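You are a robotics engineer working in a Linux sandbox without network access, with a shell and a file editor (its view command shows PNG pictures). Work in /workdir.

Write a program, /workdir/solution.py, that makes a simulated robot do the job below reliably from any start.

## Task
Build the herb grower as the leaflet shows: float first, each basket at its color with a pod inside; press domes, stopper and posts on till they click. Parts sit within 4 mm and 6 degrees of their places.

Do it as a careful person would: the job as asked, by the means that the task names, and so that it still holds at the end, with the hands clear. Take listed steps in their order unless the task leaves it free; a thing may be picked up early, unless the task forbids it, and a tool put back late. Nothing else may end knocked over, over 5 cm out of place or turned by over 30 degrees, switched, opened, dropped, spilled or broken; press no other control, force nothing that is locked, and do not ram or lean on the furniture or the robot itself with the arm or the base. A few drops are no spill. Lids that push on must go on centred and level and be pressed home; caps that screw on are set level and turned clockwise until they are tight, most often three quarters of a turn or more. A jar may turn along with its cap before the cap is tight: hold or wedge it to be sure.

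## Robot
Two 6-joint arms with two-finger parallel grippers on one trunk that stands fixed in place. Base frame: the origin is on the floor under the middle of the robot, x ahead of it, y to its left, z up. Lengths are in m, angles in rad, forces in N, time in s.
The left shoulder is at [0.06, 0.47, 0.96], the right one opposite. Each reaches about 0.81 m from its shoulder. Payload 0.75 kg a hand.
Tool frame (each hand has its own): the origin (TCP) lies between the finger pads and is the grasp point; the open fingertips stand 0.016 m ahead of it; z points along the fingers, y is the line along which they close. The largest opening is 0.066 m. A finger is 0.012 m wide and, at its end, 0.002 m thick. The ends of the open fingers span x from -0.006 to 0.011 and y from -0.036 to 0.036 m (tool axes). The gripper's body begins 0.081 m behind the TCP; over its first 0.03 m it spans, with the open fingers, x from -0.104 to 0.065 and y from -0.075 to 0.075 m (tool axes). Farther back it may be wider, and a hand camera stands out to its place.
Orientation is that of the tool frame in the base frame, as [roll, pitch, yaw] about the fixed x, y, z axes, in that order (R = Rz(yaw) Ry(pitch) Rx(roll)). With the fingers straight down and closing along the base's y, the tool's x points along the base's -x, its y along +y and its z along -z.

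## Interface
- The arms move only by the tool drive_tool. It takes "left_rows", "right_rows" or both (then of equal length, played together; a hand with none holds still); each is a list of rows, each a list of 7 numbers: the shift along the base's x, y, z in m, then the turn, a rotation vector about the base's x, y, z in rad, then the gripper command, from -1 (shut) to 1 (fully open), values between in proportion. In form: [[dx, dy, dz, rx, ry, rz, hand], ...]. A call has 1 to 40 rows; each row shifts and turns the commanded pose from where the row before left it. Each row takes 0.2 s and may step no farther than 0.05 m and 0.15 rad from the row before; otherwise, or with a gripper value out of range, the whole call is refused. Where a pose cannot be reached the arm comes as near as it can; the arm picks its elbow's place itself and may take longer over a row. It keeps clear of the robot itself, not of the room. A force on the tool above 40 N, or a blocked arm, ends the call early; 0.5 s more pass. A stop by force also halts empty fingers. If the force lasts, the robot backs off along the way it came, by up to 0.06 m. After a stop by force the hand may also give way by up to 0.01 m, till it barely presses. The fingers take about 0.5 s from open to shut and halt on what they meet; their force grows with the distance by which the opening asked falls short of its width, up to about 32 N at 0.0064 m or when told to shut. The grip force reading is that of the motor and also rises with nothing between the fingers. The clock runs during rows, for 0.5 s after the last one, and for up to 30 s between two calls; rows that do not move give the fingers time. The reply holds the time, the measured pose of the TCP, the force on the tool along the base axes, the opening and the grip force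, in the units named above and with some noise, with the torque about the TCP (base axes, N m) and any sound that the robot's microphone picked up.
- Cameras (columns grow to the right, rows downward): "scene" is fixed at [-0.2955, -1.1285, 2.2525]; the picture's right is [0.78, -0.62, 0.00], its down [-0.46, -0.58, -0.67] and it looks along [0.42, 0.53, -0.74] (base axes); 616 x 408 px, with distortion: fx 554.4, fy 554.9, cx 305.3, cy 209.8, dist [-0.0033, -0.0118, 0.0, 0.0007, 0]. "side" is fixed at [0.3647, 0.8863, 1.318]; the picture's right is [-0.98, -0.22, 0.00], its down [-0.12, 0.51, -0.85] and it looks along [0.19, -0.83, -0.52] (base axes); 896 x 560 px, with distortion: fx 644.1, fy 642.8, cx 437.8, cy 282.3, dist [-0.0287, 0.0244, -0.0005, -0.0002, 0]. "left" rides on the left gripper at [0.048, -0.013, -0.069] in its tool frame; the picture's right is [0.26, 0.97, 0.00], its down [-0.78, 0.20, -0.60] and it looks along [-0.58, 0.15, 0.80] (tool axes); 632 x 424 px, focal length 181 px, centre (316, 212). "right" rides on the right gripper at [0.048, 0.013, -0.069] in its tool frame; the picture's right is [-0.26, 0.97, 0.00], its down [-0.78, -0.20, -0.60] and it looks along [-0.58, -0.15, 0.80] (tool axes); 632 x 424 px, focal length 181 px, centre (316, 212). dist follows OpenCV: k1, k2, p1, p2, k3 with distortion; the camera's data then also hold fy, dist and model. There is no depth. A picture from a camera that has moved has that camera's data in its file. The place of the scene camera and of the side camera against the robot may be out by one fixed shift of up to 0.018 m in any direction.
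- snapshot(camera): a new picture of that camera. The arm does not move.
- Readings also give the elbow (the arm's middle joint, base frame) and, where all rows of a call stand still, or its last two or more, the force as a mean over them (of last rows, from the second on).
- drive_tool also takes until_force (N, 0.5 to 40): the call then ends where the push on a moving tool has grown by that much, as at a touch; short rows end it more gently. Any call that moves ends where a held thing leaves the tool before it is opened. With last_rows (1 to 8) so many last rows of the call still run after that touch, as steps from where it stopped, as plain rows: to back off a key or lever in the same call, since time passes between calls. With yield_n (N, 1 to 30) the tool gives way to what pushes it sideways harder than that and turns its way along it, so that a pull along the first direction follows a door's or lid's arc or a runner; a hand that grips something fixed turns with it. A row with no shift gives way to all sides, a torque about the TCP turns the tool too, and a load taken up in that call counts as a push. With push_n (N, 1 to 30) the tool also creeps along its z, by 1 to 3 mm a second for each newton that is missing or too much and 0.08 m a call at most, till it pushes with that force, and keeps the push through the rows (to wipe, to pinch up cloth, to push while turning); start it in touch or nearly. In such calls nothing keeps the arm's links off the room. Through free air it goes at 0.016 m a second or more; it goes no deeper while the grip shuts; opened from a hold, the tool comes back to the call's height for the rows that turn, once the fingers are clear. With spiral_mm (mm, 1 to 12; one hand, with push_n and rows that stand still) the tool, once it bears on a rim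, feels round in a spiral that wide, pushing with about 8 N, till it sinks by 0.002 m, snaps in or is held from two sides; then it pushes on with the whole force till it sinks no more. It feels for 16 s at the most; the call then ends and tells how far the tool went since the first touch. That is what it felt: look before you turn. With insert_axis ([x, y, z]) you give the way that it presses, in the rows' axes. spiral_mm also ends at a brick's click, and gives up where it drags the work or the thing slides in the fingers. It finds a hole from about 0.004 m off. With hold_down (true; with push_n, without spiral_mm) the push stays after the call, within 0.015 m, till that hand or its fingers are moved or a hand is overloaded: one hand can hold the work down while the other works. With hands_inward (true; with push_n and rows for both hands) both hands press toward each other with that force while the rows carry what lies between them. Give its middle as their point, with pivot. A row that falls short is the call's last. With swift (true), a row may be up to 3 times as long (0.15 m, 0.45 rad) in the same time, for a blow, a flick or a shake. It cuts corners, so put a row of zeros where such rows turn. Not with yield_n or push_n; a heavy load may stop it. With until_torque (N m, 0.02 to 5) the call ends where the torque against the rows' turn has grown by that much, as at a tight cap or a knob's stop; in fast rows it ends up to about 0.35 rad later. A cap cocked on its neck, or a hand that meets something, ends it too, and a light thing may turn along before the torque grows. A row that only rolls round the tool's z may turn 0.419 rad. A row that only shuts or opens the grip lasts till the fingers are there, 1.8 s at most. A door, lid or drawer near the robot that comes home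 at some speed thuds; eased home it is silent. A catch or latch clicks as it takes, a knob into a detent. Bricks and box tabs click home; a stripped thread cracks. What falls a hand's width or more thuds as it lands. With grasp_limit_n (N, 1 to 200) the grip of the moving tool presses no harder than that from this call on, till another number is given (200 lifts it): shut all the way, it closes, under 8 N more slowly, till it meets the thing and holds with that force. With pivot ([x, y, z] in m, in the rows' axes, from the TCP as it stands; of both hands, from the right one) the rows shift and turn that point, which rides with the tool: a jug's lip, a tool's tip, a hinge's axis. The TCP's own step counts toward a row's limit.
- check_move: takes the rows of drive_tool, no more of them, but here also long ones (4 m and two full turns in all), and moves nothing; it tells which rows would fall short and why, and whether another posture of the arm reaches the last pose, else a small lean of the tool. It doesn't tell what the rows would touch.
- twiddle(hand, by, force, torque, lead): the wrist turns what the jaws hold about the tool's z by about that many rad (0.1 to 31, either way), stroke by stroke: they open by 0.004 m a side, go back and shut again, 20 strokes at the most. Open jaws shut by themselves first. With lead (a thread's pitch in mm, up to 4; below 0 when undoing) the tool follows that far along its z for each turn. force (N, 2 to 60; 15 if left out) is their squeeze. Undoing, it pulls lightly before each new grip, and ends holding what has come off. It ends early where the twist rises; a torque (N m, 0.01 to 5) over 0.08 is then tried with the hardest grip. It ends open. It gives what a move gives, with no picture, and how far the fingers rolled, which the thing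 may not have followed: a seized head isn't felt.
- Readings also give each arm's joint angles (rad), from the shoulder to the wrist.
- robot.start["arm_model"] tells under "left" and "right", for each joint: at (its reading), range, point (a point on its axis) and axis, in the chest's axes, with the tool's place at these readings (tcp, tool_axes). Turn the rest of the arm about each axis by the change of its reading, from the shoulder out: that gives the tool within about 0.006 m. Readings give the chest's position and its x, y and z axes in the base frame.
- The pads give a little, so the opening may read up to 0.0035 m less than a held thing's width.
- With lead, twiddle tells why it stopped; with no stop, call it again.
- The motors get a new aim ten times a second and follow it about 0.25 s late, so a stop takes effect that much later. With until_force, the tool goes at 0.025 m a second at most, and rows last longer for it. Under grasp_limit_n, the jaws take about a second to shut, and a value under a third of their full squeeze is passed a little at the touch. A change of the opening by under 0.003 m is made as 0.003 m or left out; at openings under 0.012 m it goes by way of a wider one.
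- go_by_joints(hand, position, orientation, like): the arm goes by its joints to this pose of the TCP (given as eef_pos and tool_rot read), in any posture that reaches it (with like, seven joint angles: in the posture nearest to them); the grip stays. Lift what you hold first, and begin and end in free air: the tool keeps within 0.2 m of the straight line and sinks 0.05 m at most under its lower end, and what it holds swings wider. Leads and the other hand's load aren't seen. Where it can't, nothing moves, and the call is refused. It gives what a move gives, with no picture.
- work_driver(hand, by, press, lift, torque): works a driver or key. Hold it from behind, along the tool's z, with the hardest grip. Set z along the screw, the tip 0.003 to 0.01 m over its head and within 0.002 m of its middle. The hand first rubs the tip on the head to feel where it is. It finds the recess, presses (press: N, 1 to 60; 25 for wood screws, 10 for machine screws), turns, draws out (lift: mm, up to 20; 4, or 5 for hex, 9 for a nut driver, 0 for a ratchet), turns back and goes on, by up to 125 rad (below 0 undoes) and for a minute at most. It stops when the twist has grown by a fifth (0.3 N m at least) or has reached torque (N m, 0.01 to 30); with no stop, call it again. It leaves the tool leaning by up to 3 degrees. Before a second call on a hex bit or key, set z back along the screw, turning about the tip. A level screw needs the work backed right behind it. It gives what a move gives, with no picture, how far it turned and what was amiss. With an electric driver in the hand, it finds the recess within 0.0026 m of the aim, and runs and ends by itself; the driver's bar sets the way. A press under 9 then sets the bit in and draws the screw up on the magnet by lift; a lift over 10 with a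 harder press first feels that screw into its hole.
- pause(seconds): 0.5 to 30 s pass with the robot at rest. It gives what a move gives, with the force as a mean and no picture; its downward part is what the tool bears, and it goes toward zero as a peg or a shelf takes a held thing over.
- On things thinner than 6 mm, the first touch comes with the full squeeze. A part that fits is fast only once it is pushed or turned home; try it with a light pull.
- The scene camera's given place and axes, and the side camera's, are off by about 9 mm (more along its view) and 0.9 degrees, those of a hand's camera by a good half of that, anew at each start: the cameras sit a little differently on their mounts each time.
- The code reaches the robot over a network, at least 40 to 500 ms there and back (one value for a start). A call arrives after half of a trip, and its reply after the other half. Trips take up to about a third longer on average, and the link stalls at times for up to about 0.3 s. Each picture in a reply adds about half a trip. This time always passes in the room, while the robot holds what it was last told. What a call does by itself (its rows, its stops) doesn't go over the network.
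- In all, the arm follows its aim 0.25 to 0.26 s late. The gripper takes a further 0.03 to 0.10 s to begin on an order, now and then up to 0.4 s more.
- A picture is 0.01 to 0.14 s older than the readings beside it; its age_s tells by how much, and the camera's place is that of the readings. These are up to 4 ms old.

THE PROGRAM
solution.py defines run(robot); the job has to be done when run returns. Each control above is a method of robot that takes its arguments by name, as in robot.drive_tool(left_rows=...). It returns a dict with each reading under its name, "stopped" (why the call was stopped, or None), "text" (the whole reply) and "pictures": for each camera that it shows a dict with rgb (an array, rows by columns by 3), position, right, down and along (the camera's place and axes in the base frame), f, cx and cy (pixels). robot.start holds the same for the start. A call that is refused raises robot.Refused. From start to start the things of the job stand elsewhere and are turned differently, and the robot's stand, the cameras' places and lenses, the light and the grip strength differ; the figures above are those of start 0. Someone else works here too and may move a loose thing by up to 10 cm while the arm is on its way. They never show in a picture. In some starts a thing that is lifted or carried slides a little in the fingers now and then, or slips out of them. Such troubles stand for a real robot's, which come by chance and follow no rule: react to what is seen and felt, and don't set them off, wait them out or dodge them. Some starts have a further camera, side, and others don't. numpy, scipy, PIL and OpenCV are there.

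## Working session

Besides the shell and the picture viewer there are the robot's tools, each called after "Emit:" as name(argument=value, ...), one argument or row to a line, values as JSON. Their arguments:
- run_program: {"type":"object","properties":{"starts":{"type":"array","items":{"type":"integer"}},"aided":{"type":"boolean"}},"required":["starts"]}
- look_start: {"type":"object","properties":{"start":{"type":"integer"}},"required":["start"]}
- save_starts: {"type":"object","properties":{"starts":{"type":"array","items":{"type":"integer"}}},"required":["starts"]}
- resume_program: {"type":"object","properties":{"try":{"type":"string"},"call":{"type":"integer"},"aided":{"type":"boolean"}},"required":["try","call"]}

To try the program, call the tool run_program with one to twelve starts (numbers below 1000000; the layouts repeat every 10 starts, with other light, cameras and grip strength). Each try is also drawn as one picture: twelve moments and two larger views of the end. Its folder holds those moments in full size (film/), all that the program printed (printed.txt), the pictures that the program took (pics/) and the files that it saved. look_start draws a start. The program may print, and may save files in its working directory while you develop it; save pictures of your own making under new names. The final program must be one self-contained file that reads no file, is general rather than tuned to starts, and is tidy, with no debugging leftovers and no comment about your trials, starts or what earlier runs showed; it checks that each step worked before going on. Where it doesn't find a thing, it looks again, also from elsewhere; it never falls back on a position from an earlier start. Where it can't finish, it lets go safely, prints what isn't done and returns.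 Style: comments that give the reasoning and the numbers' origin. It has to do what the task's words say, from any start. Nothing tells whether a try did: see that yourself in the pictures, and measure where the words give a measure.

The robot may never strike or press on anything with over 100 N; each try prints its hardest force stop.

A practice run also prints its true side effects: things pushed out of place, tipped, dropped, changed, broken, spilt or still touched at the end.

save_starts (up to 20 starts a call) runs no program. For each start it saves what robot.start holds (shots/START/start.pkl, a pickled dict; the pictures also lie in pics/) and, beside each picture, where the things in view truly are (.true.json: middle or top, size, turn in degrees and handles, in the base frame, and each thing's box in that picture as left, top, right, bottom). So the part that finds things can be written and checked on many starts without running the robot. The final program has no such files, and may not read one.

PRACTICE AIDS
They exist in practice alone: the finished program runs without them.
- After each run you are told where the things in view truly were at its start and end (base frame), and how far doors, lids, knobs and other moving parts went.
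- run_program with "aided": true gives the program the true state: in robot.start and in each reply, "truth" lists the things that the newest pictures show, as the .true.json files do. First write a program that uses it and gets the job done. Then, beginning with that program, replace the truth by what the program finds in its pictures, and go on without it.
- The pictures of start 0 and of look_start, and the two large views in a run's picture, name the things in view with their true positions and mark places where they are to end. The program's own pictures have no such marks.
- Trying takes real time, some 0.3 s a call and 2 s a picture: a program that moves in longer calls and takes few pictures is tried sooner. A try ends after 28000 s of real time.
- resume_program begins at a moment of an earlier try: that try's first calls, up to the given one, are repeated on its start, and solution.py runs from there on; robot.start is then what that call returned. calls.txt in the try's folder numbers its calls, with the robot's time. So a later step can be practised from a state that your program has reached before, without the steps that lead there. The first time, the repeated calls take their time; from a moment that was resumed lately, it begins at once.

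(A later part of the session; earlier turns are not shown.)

```bash
cd /workdir; ls; ls src exp runs
```

```text
exp
kinfit.py
pics
runs
servofit.py
sfm.py
shots
solution.py
src
start0
tab.py
track.py
util.py
v
exp:
base0.py
e1.py
e2.py
e3.py
e4.py

runs:
002_start0
003_start0
004_start0
005_start0

src:
a_head.py
b_arm.py
c_view.py
dev_log.py
```

```bash
cd /workdir; cat src/a_head.py src/b_arm.py src/c_view.py src/dev_log.py exp/e4.py util.py
```

```text
"""Builds the herb grower: float, deck, baskets, pods, domes, stopper, posts and lamp bar.

Lengths are in metres and angles in radians; a pose is a 4 x 4 matrix in the base frame.
"""
import itertools

import cv2
import numpy as np
from scipy.spatial.transform import Rotation

MM = 1e-3
DEG = np.pi / 180
UP = np.array([0.0, 0.0, 1.0])


class Trouble(Exception):
    """A step that did not work; the caller looks again and tries once more."""


# ---------------------------------------------------------------- geometry

def turn(axis, angle):
    """Rotation matrices about axis 0, 1 or 2, for an angle or an array of angles."""
    angle = np.asarray(angle, float)
    i, j = (axis + 1) % 3, (axis + 2) % 3
    R = np.zeros(angle.shape + (3, 3))
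    R[..., axis, axis] = 1
    R[..., i, i] = R[..., j, j] = np.cos(angle)
    R[..., j, i] = np.sin(angle)
    R[..., i, j] = -R[..., j, i]
    return R


def pose(position=(0, 0, 0), R=np.eye(3)):
    position, R = np.asarray(position, float), np.asarray(R, float)
    T = np.zeros(np.broadcast_shapes(position.shape[:-1], R.shape[:-2]) + (4, 4))
    T[..., :3, :3], T[..., :3, 3], T[..., 3, 3] = R, position, 1
    return T


def inverse(T):
    R = np.swapaxes(T[..., :3, :3], -1, -2)
    return pose(-(R @ T[..., :3, 3:])[..., 0], R)


def carry(T, points):
    """Points of a frame (n x 3) in the axes that its pose, or each of its poses, is given in."""
    return np.asarray(points, float) @ np.swapaxes(T[..., :3, :3], -1, -2) + T[..., None, :3, 3]


def place(T, point):
    return T[..., :3, :3] @ np.asarray(point, float) + T[..., :3, 3]


def shifted(T, shift):
    return pose(T[..., :3, 3] + shift, T[..., :3, :3])


def spin(vector):
    return Rotation.from_rotvec(vector).as_matrix()


def spin_of(R):
    return Rotation.from_matrix(R).as_rotvec()


def nudged(T, step):
    """The pose shifted by step[:3] and turned about its own origin by step[3:]."""
    return pose(T[..., :3, 3] + step[..., :3], spin(step[..., 3:]) @ T[..., :3, :3])


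def gap(A, B):
    """The step that takes pose A to pose B."""
    R = B[..., :3, :3] @ np.swapaxes(A[..., :3, :3], -1, -2)
    return np.concatenate([B[..., :3, 3] - A[..., :3, 3], spin_of(R)], -1)


def norm(v):
    return np.linalg.norm(v, axis=-1)


def unit(v):
    return v / np.maximum(norm(v), 1e-12)[..., None]


def heading_of(T):
    return np.arctan2(T[1, 0], T[0, 0])


def lean_of(T):
    """Angle between a frame's z and the vertical."""
    return np.arccos(np.clip(T[2, 2], -1, 1))


def tool_axes(heading, tilt):
    """Fingers down, closing level, with the camera looking toward the heading. A positive tilt
    swings the fingers forward, which lowers the camera and lengthens the reach."""
    return turn(2, heading) @ turn(1, np.pi - np.asarray(tilt))


# ---------------------------------------------------------------- the arms

# Link lengths as in robot.start["arm_model"]: upper arm (with its sideways kink), forearm, hand.
UPPER_ARM = np.array([0.0595, 0.0, 0.300])
FOREARM, HAND = 0.300, 0.1997
# The model's joint ranges less a margin. The elbow stays bent and the wrist kinked, because a
# straight one turns a millimetre of command into a large swing of the joints.
JOINT_RANGE = np.array([[-2.0, 2.0], [-1.7, 1.17], [0.50, 2.9], [-1.5, 1.5], [0.25, 2.12], [-2.97, 2.97]])
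# The joints are position servos with dry friction: stiffness in N m/rad, and the lead in rad by
# which a command must run ahead before a joint follows (from moving to and fro in free air).
STIFFNESS = np.array([43.0, 200.0, 230.0, 10.4, 37.0, 10.4])
LEAD = np.array([3.0, 14.0, 9.5, 3.0, 4.0, 4.5]) * 1e-3
FULL_OPENING = 0.066


class Arm:
    """One arm. Its joints truly stand at their readings plus offsets, which are calibrated at the
    start; all poses and joint angles that pass in and out of this class are the true ones."""

    def __init__(self, robot, name):
        self.robot, self.name = robot, name
        self.side = 1 if name == "left" else -1
        self.shoulder = np.add(robot.start["arm_model"][name]["point"][1], robot.start["chest position"])
        self.offsets = np.zeros(6)
        # The hand camera's pose in the tool frame, first as the robot states it.
        s = self.side
        self.stated_mount = pose([0.04775, -0.01266 * s, -0.06938], Rotation.from_matrix(np.transpose(
            [[0.2561 * s, 0.9666, 0], [-0.7761, 0.2056 * s, -0.5962], [-0.5763, 0.1528 * s, 0.8028]])).as_matrix())
        self.mount = self.stated_mount.copy()
        self.camera_shifts = []
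        self.grip = 1.0
        self.lead = LEAD.copy()
        self.drag = np.zeros(6)     # which way each joint was last pulled, -1 to 1
        self.load = 0.0             # weight in the hand, N
        self.take_reading(robot.start)
        self.command = self.fk(self.read - self.sag(self.read))

    # -- kinematics

    def links(self, q):
        """Tool pose, and a point on and the direction of each joint's axis."""
        q = np.asarray(q, float)
        s = -self.side              # the left arm is the right one's mirror image
        waist = turn(2, s * q[..., 0])
        upper = waist @ turn(1, q[..., 1])
        fore = upper @ turn(1, q[..., 2])
        rolled = fore @ turn(2, s * q[..., 3])
        hand = rolled @ turn(1, q[..., 4]) @ turn(2, s * q[..., 5])
        elbow = self.shoulder + upper @ UPPER_ARM
        wrist = elbow + FOREARM * fore[..., 2]
        shoulder = np.broadcast_to(self.shoulder, wrist.shape)
        points = np.stack([shoulder, shoulder, elbow, wrist, wrist, wrist], -2)
        axes = np.stack([s * waist[..., 2], waist[..., 1], waist[..., 1],
                         s * fore[..., 2], rolled[..., 1], s * hand[..., 2]], -2)
        return pose(wrist + HAND * hand[..., 2], hand), points, axes

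    def fk(self, q):
        return self.links(q)[0]

    def ik(self, T):
        """Joint angles for tool poses, elbow up; beyond reach the elbow comes out straight."""
        s = -self.side
        wrist = T[..., :3, 3] - HAND * T[..., :3, 2] - self.shoulder
        upper, kink = norm(UPPER_ARM), np.arctan2(UPPER_ARM[0], UPPER_ARM[2])
        bend = np.arccos(np.clip(((wrist ** 2).sum(-1) - upper ** 2 - FOREARM ** 2) / (2 * upper * FOREARM), -1, 1))
        azimuth = np.arctan2(wrist[..., 1], wrist[..., 0])
        lift = (np.arctan2(norm(wrist[..., :2]), wrist[..., 2])
                - np.arctan2(FOREARM * np.sin(bend), upper + FOREARM * np.cos(bend)))
        M = np.swapaxes(turn(2, azimuth) @ turn(1, lift + bend), -1, -2) @ T[..., :3, :3]
        return np.stack([s * azimuth, lift - kink, bend + kink, s * np.arctan2(M[..., 1, 2], M[..., 0, 2]),
                         np.arccos(np.clip(M[..., 2, 2], -1, 1)), s * np.arctan2(M[..., 2, 1], -M[..., 2, 0])], -1)

    def slack(self, q):
        """How far joint angles stay inside their ranges; below 0 they are out of reach."""
        read = q - self.offsets
        return np.minimum(read - JOINT_RANGE[:, 0], JOINT_RANGE[:, 1] - read).min(-1)

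    def give(self, q, force):
        """How far the joints yield to a force on the TCP."""
        T, points, axes = self.links(q)
        arms = T[..., None, :3, 3] - points
        return (np.cross(arms, np.asarray(force, float)[..., None, :]) * axes).sum(-1) / STIFFNESS

    def sag(self, q):
        """How far the joints rest below their commands: the arm's own weight acts like 3.3 N at the TCP."""
        return self.give(q, -(3.3 + self.load) * UP)

    # -- readings

    def take_reading(self, reply):
        self.reply = reply
        # The position reading is finer than the joints', the joints' turn finer than the angles'.
        joints = np.delete(reply[self.name + "_joint angles"], 2)
        self.read = self.ik(pose(reply[self.name + "_eef_pos"], self.fk(joints)[:3, :3]))
        self.opening = reply[self.name + "_grip_width"]

    @property
    def q(self):
        return self.read + self.offsets

    @property
    def tool(self):
        return self.fk(self.q)

    @property
    def tcp(self):
        return self.tool[:3, 3]

    # -- commands

    def send(self, commands, **options):
        """Plays joint commands, one a row. Returns the text of what ended the call early, if anything."""
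        poses = [self.command]
        for T in self.fk(commands):
            step = gap(poses[-1], T)
            pieces = int(max(norm(step[:3]) / 0.048, norm(step[3:]) / 0.145)) + 1
            poses += [nudged(poses[-1], step * k / pieces) for k in range(1, pieces + 1)]
        poses = np.array(poses)
        rows = np.c_[gap(poses[:-1], poses[1:]), np.full(len(poses) - 1, self.grip)]
        self.command, self.heard = poses[-1], ""
        for part in np.array_split(rows, (len(rows) + 39) // 40):
            reply = self.robot.drive_tool(**{self.name + "_rows": part.tolist()}, **options)
            self.take_reading(reply)
            self.heard += reply["text"]
            if reply["stopped"] or "out of reach" in reply["text"]:
                # The robot has put its command somewhere near the tool; the next move will show where.
                self.command, self.drag = self.fk(self.read - self.sag(self.read)), np.zeros(6)
                return reply["stopped"] or "out of reach"
        return None

    def follow(self, path, pace=0.03, free=True):
        """Runs along true joint angles at pace metres a row, easing in and out. Each joint's command
        leads by its friction. In free air the place where the arm comes to rest then corrects the
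        idea of where the command lies, so that the next short move ends within half a millimetre."""
        path = np.vstack([self.q, path]) - self.offsets
        steps = gap(self.fk(path[:-1]), self.fk(path[1:]))
        length = np.r_[0, np.cumsum(np.maximum(norm(steps[:, :3]), 0.25 * norm(steps[:, 3:])) + 1e-9)]
        marks = [0.0]
        while marks[-1] < length[-1]:
            done = marks[-1]
            marks.append(done + min(pace, 3 * MM + done, 1.5 * MM + 0.45 * (length[-1] - done)))
        rows = np.transpose([np.interp(marks, length, angles) for angles in path.T])
        # A joint turns round only for more than 0.6 mrad, which is the noise of its reading.
        before, drags, turning = self.drag.copy(), [], rows[0].copy()
        for row in rows[1:]:
            moved = (np.abs(row - turning) > 6e-4) | ((row - turning) * self.drag > 0) & (np.abs(self.drag) == 1)
            self.drag = np.where(moved, np.sign(row - turning), self.drag)
            turning = np.where(moved, row, turning)
            drags.append(self.drag)
        commands = rows - self.sag(rows) + self.lead * np.array([0.8 * drags[0] + 0.2 * before] + drags)
        start = self.read
        stop = self.send(np.vstack([commands, commands[-1]]))
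        if free and not stop:
            miss = self.read - rows[-1]
            # Only a joint that did move tells where its command is; one that stuck only bounds it.
            slid = (np.abs(self.read - start) > 1e-3) & (np.abs(self.drag) == 1)
            beyond = miss - np.clip(miss, self.lead * (self.drag - 1), self.lead * (self.drag + 1))
            self.command = self.fk(commands[-1] + np.where(slid | (miss * self.drag < 0), miss, beyond))
        return stop

    def line(self, target, start=None):
        """Joint angles along the straight way to a tool pose."""
        start = self.tool if start is None else start
        step = gap(start, target)
        count = int(max(norm(step[:3]) / 0.005, norm(step[3:]) / 0.03)) + 1
        return self.ik(nudged(start, step * np.linspace(0, 1, count + 1)[1:, None]))

    def swing(self, q, start=None):
        """Joint angles along the way that turns each joint evenly."""
        start = self.q if start is None else start
        return np.linspace(start, q, int(np.abs(q - start).max() / 0.03) + 2)[1:]

    def settle(self, target, within=0.6 * MM, tries=3):
        """Corrects the last millimetres to a pose in free air."""
        for _ in range(tries):
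            miss = gap(self.tool, target)
            if norm(miss[:3]) < within and norm(miss[3:]) < 12 * within:
                break
            self.follow(self.line(target), pace=0.004)

    def set_opening(self, width, force=None):
        """Moves the fingers, with the joints' commands eased to where friction holds the arm still."""
        self.grip = float(np.clip(2 * width / FULL_OPENING - 1, -1, 1))
        command = self.ik(self.command) - 0.5 * self.lead * self.drag
        self.drag = 0.5 * self.drag
        return self.send(np.tile(command, (4, 1)), **({"grasp_limit_n": force} if force else {}))

    def look(self):
        picture = self.robot.snapshot(camera=self.name)["pictures"][self.name]
        axes = Rotation.from_matrix(np.transpose([picture["right"], picture["down"], picture["along"]])).as_matrix()
        stated = pose(picture["position"], axes) @ inverse(self.stated_mount)
        # The camera's stated place is the freshest reading there is, but for a fixed shift.
        self.camera_shifts.append(stated[:3, 3] - self.reply[self.name + "_eef_pos"])
        return View(self, picture, self.ik(shifted(stated, -np.median(self.camera_shifts, 0))))


# ---------------------------------------------------------------- pictures

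class View:
    """A hand camera's picture, with the joint readings that it was taken at."""

    def __init__(self, arm, picture, read):
        self.arm, self.read, self.opening = arm, read, arm.opening
        self.rgb = np.ascontiguousarray(picture["rgb"][..., :3])
        self.f, self.centre = picture["f"], np.array([picture["cx"], picture["cy"]]) - 0.5
        self.update()

    def update(self):
        self.tool = self.arm.fk(self.read + self.arm.offsets)
        self.camera = self.tool @ self.arm.mount

    def project(self, points):
        """Pixels and depths of points."""
        local = (points - self.camera[:3, 3]) @ self.camera[:3, :3]
        depth = np.maximum(local[..., 2], 1e-3)
        return self.centre + self.f * local[..., :2] / depth[..., None], depth

    def rays(self, pixels):
        flat = (np.asarray(pixels, float) - self.centre) / self.f
        return unit(np.concatenate([flat, np.ones_like(flat[..., :1])], -1) @ self.camera[:3, :3].T)


import pickle as _pickle, time as _time
class Log:
    def __init__(s,robot):
        s.r=robot; s.start=robot.start; s.Refused=robot.Refused; s.f=open('log.pkl','wb'); s.n=0; s.put('start',{},robot.start)
    def put(s,name,kw,r):
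        r=dict(r); r['pictures']={c:{k:v for k,v in p.items() if k!='rgb'} for c,p in r.get('pictures',{}).items()}; r['wall']=_time.time(); r['cpu']=_time.process_time()
        _pickle.dump((name,kw,r),s.f); s.f.flush()
    def __getattr__(s,name):
        def f(**kw):
            r=getattr(s.r,name)(**kw); s.n+=1; s.put(name,kw,r); return r
        return f
np.set_printoptions(precision=2,suppress=True,linewidth=220)
SURVEY=[(0.36,0.44,1.03,0,10),(0.42,0.58,1.02,-55,0),(0.56,0.58,1.02,-105,10),(0.60,0.38,1.02,-150,-20),(0.64,0.30,1.02,-25,40),(0.52,0.36,1.02,65,10),
(0.50,0.26,1.03,-75,20),(0.52,0.13,1.02,-20,30),(0.45,0.13,1.02,45,0),(0.36,0.05,1.02,-10,-10),(0.36,0.22,1.08,10,25)]
def run(robot):
    robot=Log(robot); out=open('out.txt','w'); rng=np.random.default_rng(1)
    T={t['name']:np.array(t['centre']) for t in robot.start['truth']}; off=(T['planting deck']-[0.571,0.437,0.761])*[1,1,0]
    arms=[Arm(robot,n) for n in('left','right')]
    def go(a,p,h,t,tag):
        X=pose(p,tool_axes(h,t)); q=a.ik(X)
        if a.slack(q)<0: print('skip',tag,p,q,file=out); return False
        a.follow(a.swing(q)); print(tag,a.name,gap(X,a.tool)*1000,(a.q-q)*1000,a.drag,file=out); return X
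    def park(a): go(a,[0.28,0.56*a.side,1.08],0.3*a.side,0,'park')
    for a in arms:
        a.follow(a.line(shifted(a.tool,UP*max(0,1.04-a.tcp[2])))); park(a)
    for a in arms:
        for x,y,z,h,t in SURVEY:
            if go(a,[x,y*a.side,z],h*DEG*a.side,t*DEG,'survey') is not False: a.look()
        if a.side>0:
            L=[([0.42,0.42,1.0],0,0.1),([0.48,0.43,0.84],0,0),([0.62,0.44,0.84],0.3,0.3),([0.55,0.44,0.86],-1.4,0.1),([0.42,0.42,1.0],0,0.1),([0.42,0.1,1.0],0,0.1),([0.43,0.08,0.87],-0.5,0.2),([0.53,0.06,0.87],-0.3,0.45),([0.48,0.05,0.88],0.7,0.2),([0.42,0.1,1.0],0,0.1)]
        else:
            L=[([0.42,-0.3,0.97],0,0.1),([0.46,-0.3,0.87],0,0),([0.56,-0.3,0.87],0.9,0.1),([0.67,-0.3,0.88],0.2,0.5),([0.55,-0.2,0.88],0.6,0.3),([0.45,-0.15,0.88],1.2,0.1),([0.42,-0.3,0.97],0,0.1)]
        for p,h,t in L:
            X=go(a,p+off,h,t,'near')
            if X is False: continue
            a.look()
            if p[2]<0.9:
                for k in range(4):
                    Y=shifted(X,rng.normal(size=3)*0.002*(k>0)+(k==3)*np.array([0,0,-0.02])); q=a.ik(Y); d=a.drag.copy(); dq=q-a.q
                    a.follow(a.line(Y),pace=0.004); print('   fine',k,gap(Y,a.tool)*1000,(a.q-q)*1000,'dq',dq*1000,'rev',(d*a.drag<0)*1,file=out)
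                a.look(); a.follow(a.line(X))
        park(a)
import pickle,glob,cv2,numpy as np,re,os
from scipy.spatial.transform import Rotation as Rot
np.set_printoptions(precision=4,suppress=True,linewidth=200)
def rundir(r):
    return r if '/' in str(r) else glob.glob(f'/workdir/runs/{int(r):03d}_*')[0]
def calls(r):
    f=open(rundir(r)+'/log.pkl','rb'); L=[]
    while True:
        try: L.append(pickle.load(f))
        except Exception: return L
def pics(r,load=True):
    """every picture after the start, with the readings before it"""
    d=rundir(r); files=sorted([f for f in glob.glob(d+'/pics/*.png') if not os.path.basename(f).startswith('000_')],key=lambda f:int(os.path.basename(f).split('_')[0]))
    out=[];last=None;k=0
    for i,(name,kw,rep) in enumerate(calls(r)):
        if 'left_eef_pos' in rep: last=rep
        if name=='snapshot':
            c=kw['camera']; p=dict(rep['pictures'][c]); p['cam']=c; p['file']=files[k]; k+=1; p['call']=i
            assert p['file'].endswith(c+'.png')
            if load: p['rgb']=cv2.imread(p['file'])[...,::-1].copy()
            p['read']=last; p['truth']=rep.get('truth'); out.append(p)
    return out
def sheet(ims,n,name='/workdir/v/a.png',scale=1,labels=None,rgb=True):
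    ims=[cv2.resize(np.ascontiguousarray(i[...,::-1] if rgb else i),None,fx=scale,fy=scale,interpolation=cv2.INTER_CUBIC if scale>1 else cv2.INTER_AREA) for i in ims]
    h=max(i.shape[0] for i in ims);w=max(i.shape[1] for i in ims)
    S=np.zeros((h*((len(ims)+n-1)//n),w*n,3),np.uint8)
    for k,i in enumerate(ims):
        if labels is not None: cv2.putText(i,str(labels[k]),(3,16),0,0.55,(0,255,255),2)
        S[k//n*h:k//n*h+i.shape[0],k%n*w:k%n*w+i.shape[1]]=i
    cv2.imwrite(name,S)
```

View /workdir/start0/pics/000_side.png

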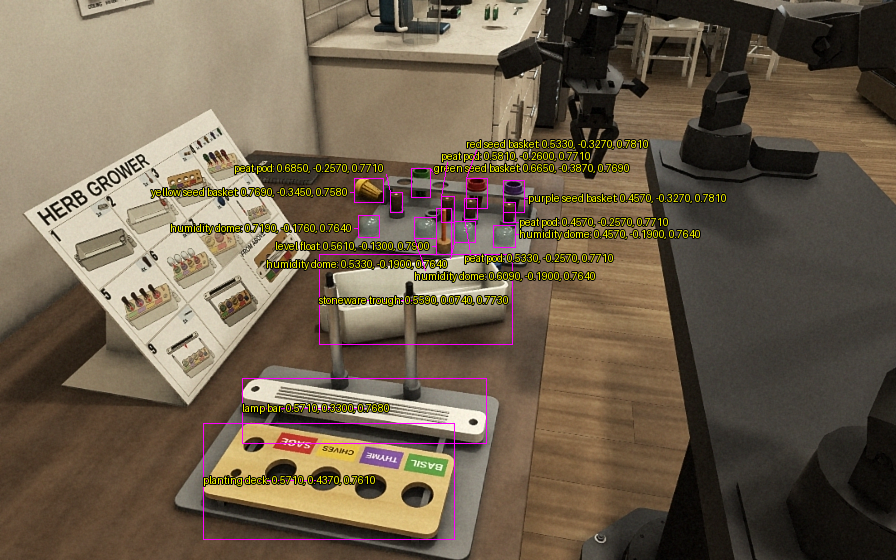

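Emit:
run_program(
  starts=[0,1,2,8],
  aided=true,
)

```text
start 0: the program ran to its end; ended at 288 s after 138 calls; force stops 0; side effects: none; picture: runs/006_start0/film.png
truly, at the start (base frame, m): stoneware trough middle [0.559, 0.074, 0.773], turned 27.0 degrees; level float middle [0.561, -0.13, 0.79], turned -98.0 degrees; planting deck middle [0.571, 0.437, 0.761], turned 0.0 degrees; green seed basket middle [0.665, -0.387, 0.769], turned -19.0 degrees; peat pod middle [0.457, -0.257, 0.771], turned -90.0 degrees; purple seed basket middle [0.457, -0.327, 0.781], turned -90.0 degrees; peat pod middle [0.533, -0.257, 0.771], turned -90.0 degrees; yellow seed basket middle [0.769, -0.345, 0.758], turned -129.0 degrees; peat pod middle [0.581, -0.26, 0.771], turned 80.0 degrees; red seed basket middle [0.533, -0.327, 0.781], turned -90.0 degrees; peat pod middle [0.685, -0.257, 0.771], turned -90.0 degrees; lamp bar middle [0.571, 0.33, 0.768], turned 0.0 degrees; humidity dome middle [0.457, -0.19, 0.764], turned -90.0 degrees; humidity dome middle [0.533, -0.19, 0.764], turned -90.0 degrees; humidity dome middle [0.609, -0.19, 0.764], turned -90.0 degrees; humidity dome middle [0.719, -0.176, 0.764], turned 108.0 degrees
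truly, at the end (base frame, m): stoneware trough middle [0.559, 0.074, 0.773], turned 27.0 degrees; level float middle [0.561, -0.13, 0.79], turned -98.0 degrees; planting deck middle [0.571, 0.437, 0.761], turned 0.0 degrees; green seed basket middle [0.665, -0.387, 0.769], turned -19.0 degrees; peat pod middle [0.457, -0.257, 0.771], turned -90.0 degrees; purple seed basket middle [0.457, -0.327, 0.781], turned -90.0 degrees; peat pod middle [0.533, -0.257, 0.771], turned -90.0 degrees; yellow seed basket middle [0.769, -0.345, 0.758], turned -129.0 degrees; peat pod middle [0.581, -0.26, 0.771], turned 80.0 degrees; red seed basket middle [0.533, -0.327, 0.781], turned -90.0 degrees; peat pod middle [0.685, -0.257, 0.771], turned -90.0 degrees; lamp bar middle [0.571, 0.33, 0.768], turned 0.0 degrees; humidity dome middle [0.457, -0.19, 0.764], turned -90.0 degrees; humidity dome middle [0.533, -0.19, 0.764], turned -90.0 degrees; humidity dome middle [0.609, -0.19, 0.764], turned -90.0 degrees; humidity dome middle [0.719, -0.176, 0.764], turned 108.0 degrees

start 1: the program ran to its end; ended at 254 s after 138 calls; force stops 0; side effects: none; picture: runs/006_start1/film.png
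truly, at the start (base frame, m): stoneware trough middle [0.497, 0.064, 0.773], turned -37.0 degrees; level float middle [0.62, -0.147, 0.79], turned 109.0 degrees; planting deck middle [0.571, 0.437, 0.761], turned 0.0 degrees; green seed basket middle [0.609, -0.347, 0.781], turned -90.0 degrees; peat pod middle [0.412, -0.271, 0.771], turned -2.0 degrees; purple seed basket middle [0.457, -0.347, 0.781], turned -90.0 degrees; peat pod middle [0.496, -0.291, 0.771], turned -178.0 degrees; yellow seed basket middle [0.685, -0.347, 0.781], turned -90.0 degrees; peat pod middle [0.609, -0.277, 0.771], turned -90.0 degrees; red seed basket middle [0.533, -0.347, 0.781], turned -90.0 degrees; peat pod middle [0.724, -0.28, 0.771], turned 167.0 degrees; lamp bar middle [0.571, 0.33, 0.768], turned 0.0 degrees; humidity dome middle [0.457, -0.21, 0.764], turned -90.0 degrees; humidity dome middle [0.533, -0.21, 0.764], turned -90.0 degrees; humidity dome middle [0.609, -0.21, 0.764], turned -90.0 degrees; humidity dome middle [0.685, -0.21, 0.764], turned -90.0 degrees
truly, at the end (base frame, m): stoneware trough middle [0.497, 0.064, 0.773], turned -37.0 degrees; level float middle [0.62, -0.147, 0.79], turned 109.0 degrees; planting deck middle [0.571, 0.437, 0.761], turned 0.0 degrees; green seed basket middle [0.609, -0.347, 0.781], turned -90.0 degrees; peat pod middle [0.412, -0.271, 0.771], turned -2.0 degrees; purple seed basket middle [0.457, -0.347, 0.781], turned -90.0 degrees; peat pod middle [0.496, -0.291, 0.771], turned -178.0 degrees; yellow seed basket middle [0.685, -0.347, 0.781], turned -90.0 degrees; peat pod middle [0.609, -0.277, 0.771], turned -90.0 degrees; red seed basket middle [0.533, -0.347, 0.781], turned -90.0 degrees; peat pod middle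 [0.724, -0.28, 0.771], turned 167.0 degrees; lamp bar middle [0.571, 0.33, 0.768], turned 0.0 degrees; humidity dome middle [0.457, -0.21, 0.764], turned -90.0 degrees; humidity dome middle [0.533, -0.21, 0.764], turned -90.0 degrees; humidity dome middle [0.609, -0.21, 0.764], turned -90.0 degrees; humidity dome middle [0.685, -0.21, 0.764], turned -90.0 degrees

start 2: the program ran to its end; ended at 245 s after 126 calls; force stops 0; side effects: none; picture: runs/006_start2/film.png
truly, at the start (base frame, m): stoneware trough middle [0.572, 0.001, 0.773], turned -133.0 degrees; level float middle [0.649, -0.194, 0.79], turned 100.0 degrees; planting deck middle [0.623, 0.389, 0.761], turned 1.0 degrees; green seed basket middle [0.659, -0.397, 0.781], turned -90.0 degrees; peat pod middle [0.535, -0.359, 0.772], turned -82.0 degrees; purple seed basket middle [0.418, -0.379, 0.754], turned 96.0 degrees; peat pod middle [0.583, -0.327, 0.771], turned -90.0 degrees; yellow seed basket middle [0.735, -0.397, 0.781], turned -90.0 degrees; peat pod middle [0.627, -0.319, 0.771], turned -7.0 degrees; red seed basket middle [0.583, -0.397, 0.781], turned -90.0 degrees; peat pod middle [0.761, -0.341, 0.771], turned 155.0 degrees; lamp bar middle [0.626, 0.282, 0.768], turned 1.0 degrees; humidity dome middle [0.501, -0.282, 0.764], turned 17.0 degrees; humidity dome middle [0.583, -0.26, 0.764], turned -90.0 degrees; humidity dome middle [0.659, -0.26, 0.764], turned -90.0 degrees; humidity dome middle [0.736, -0.283, 0.764], turned -160.0 degrees
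truly, at the end (base frame, m): stoneware trough middle [0.572, 0.001, 0.773], turned -133.0 degrees; level float middle [0.649, -0.194, 0.79], turned 100.0 degrees; planting deck middle [0.623, 0.389, 0.761], turned 1.0 degrees; green seed basket middle [0.659, -0.397, 0.781], turned -90.0 degrees; peat pod middle [0.535, -0.359, 0.772], turned -82.0 degrees; purple seed basket middle [0.418, -0.379, 0.754], turned 96.0 degrees; peat pod middle [0.583, -0.327, 0.771], turned -90.0 degrees; yellow seed basket middle [0.735, -0.397, 0.781], turned -90.0 degrees; peat pod middle [0.627, -0.319, 0.771], turned -7.0 degrees; red seed basket middle [0.583, -0.397, 0.781], turned -90.0 degrees; peat pod middle [0.761, -0.341, 0.771], turned 155.0 degrees; lamp bar middle [0.626, 0.282, 0.768], turned 1.0 degrees; humidity dome middle [0.501, -0.282, 0.764], turned 17.0 degrees; humidity dome middle [0.583, -0.26, 0.764], turned -90.0 degrees; humidity dome middle [0.659, -0.26, 0.764], turned -90.0 degrees; humidity dome middle [0.736, -0.283, 0.764], turned -160.0 degrees

start 8: the program ran to its end; ended at 274 s after 146 calls; force stops 0; side effects: none; picture: runs/006_start8/film.png
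truly, at the start (base frame, m): stoneware trough middle [0.55, 0.199, 0.773], turned -175.0 degrees; level float middle [0.564, 0.014, 0.79], turned -10.0 degrees; planting deck middle [0.521, 0.587, 0.761], turned 0.0 degrees; green seed basket middle [0.559, -0.197, 0.781], turned -90.0 degrees; peat pod middle [0.407, -0.127, 0.771], turned -90.0 degrees; purple seed basket middle [0.407, -0.197, 0.781], turned -90.0 degrees; peat pod middle [0.516, -0.128, 0.771], turned -79.0 degrees; yellow seed basket middle [0.686, -0.279, 0.758], turned 5.0 degrees; peat pod middle [0.559, -0.127, 0.771], turned -90.0 degrees; red seed basket middle [0.483, -0.197, 0.781], turned -90.0 degrees; peat pod middle [0.626, -0.154, 0.771], turned 151.0 degrees; lamp bar middle [0.521, 0.48, 0.768], turned 0.0 degrees; humidity dome middle [0.393, -0.064, 0.764], turned 32.0 degrees; humidity dome middle [0.483, -0.06, 0.764], turned -90.0 degrees; humidity dome middle [0.559, -0.06, 0.764], turned -90.0 degrees; humidity dome middle [0.634, -0.08, 0.764], turned 19.0 degrees
truly, at the end (base frame, m): stoneware trough middle [0.55, 0.199, 0.773], turned -175.0 degrees; level float middle [0.564, 0.014, 0.79], turned -10.0 degrees; planting deck middle [0.521, 0.587, 0.761], turned 0.0 degrees; green seed basket middle [0.559, -0.197, 0.781], turned -90.0 degrees; peat pod middle [0.407, -0.127, 0.771], turned -90.0 degrees; purple seed basket middle [0.407, -0.197, 0.781], turned -90.0 degrees; peat pod middle [0.516, -0.128, 0.771], turned -79.0 degrees; yellow seed basket middle [0.686, -0.279, 0.758], turned 5.0 degrees; peat pod middle [0.559, -0.127, 0.771], turned -90.0 degrees; red seed basket middle [0.483, -0.197, 0.781], turned -90.0 degrees; peat pod middle [0.626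, -0.154, 0.771], turned 151.0 degrees; lamp bar middle [0.521, 0.48, 0.768], turned 0.0 degrees; humidity dome middle [0.393, -0.064, 0.764], turned 32.0 degrees; humidity dome middle [0.483, -0.06, 0.764], turned -90.0 degrees; humidity dome middle [0.559, -0.06, 0.764], turned -90.0 degrees; humidity dome middle [0.634, -0.08, 0.764], turned 19.0 degrees
```

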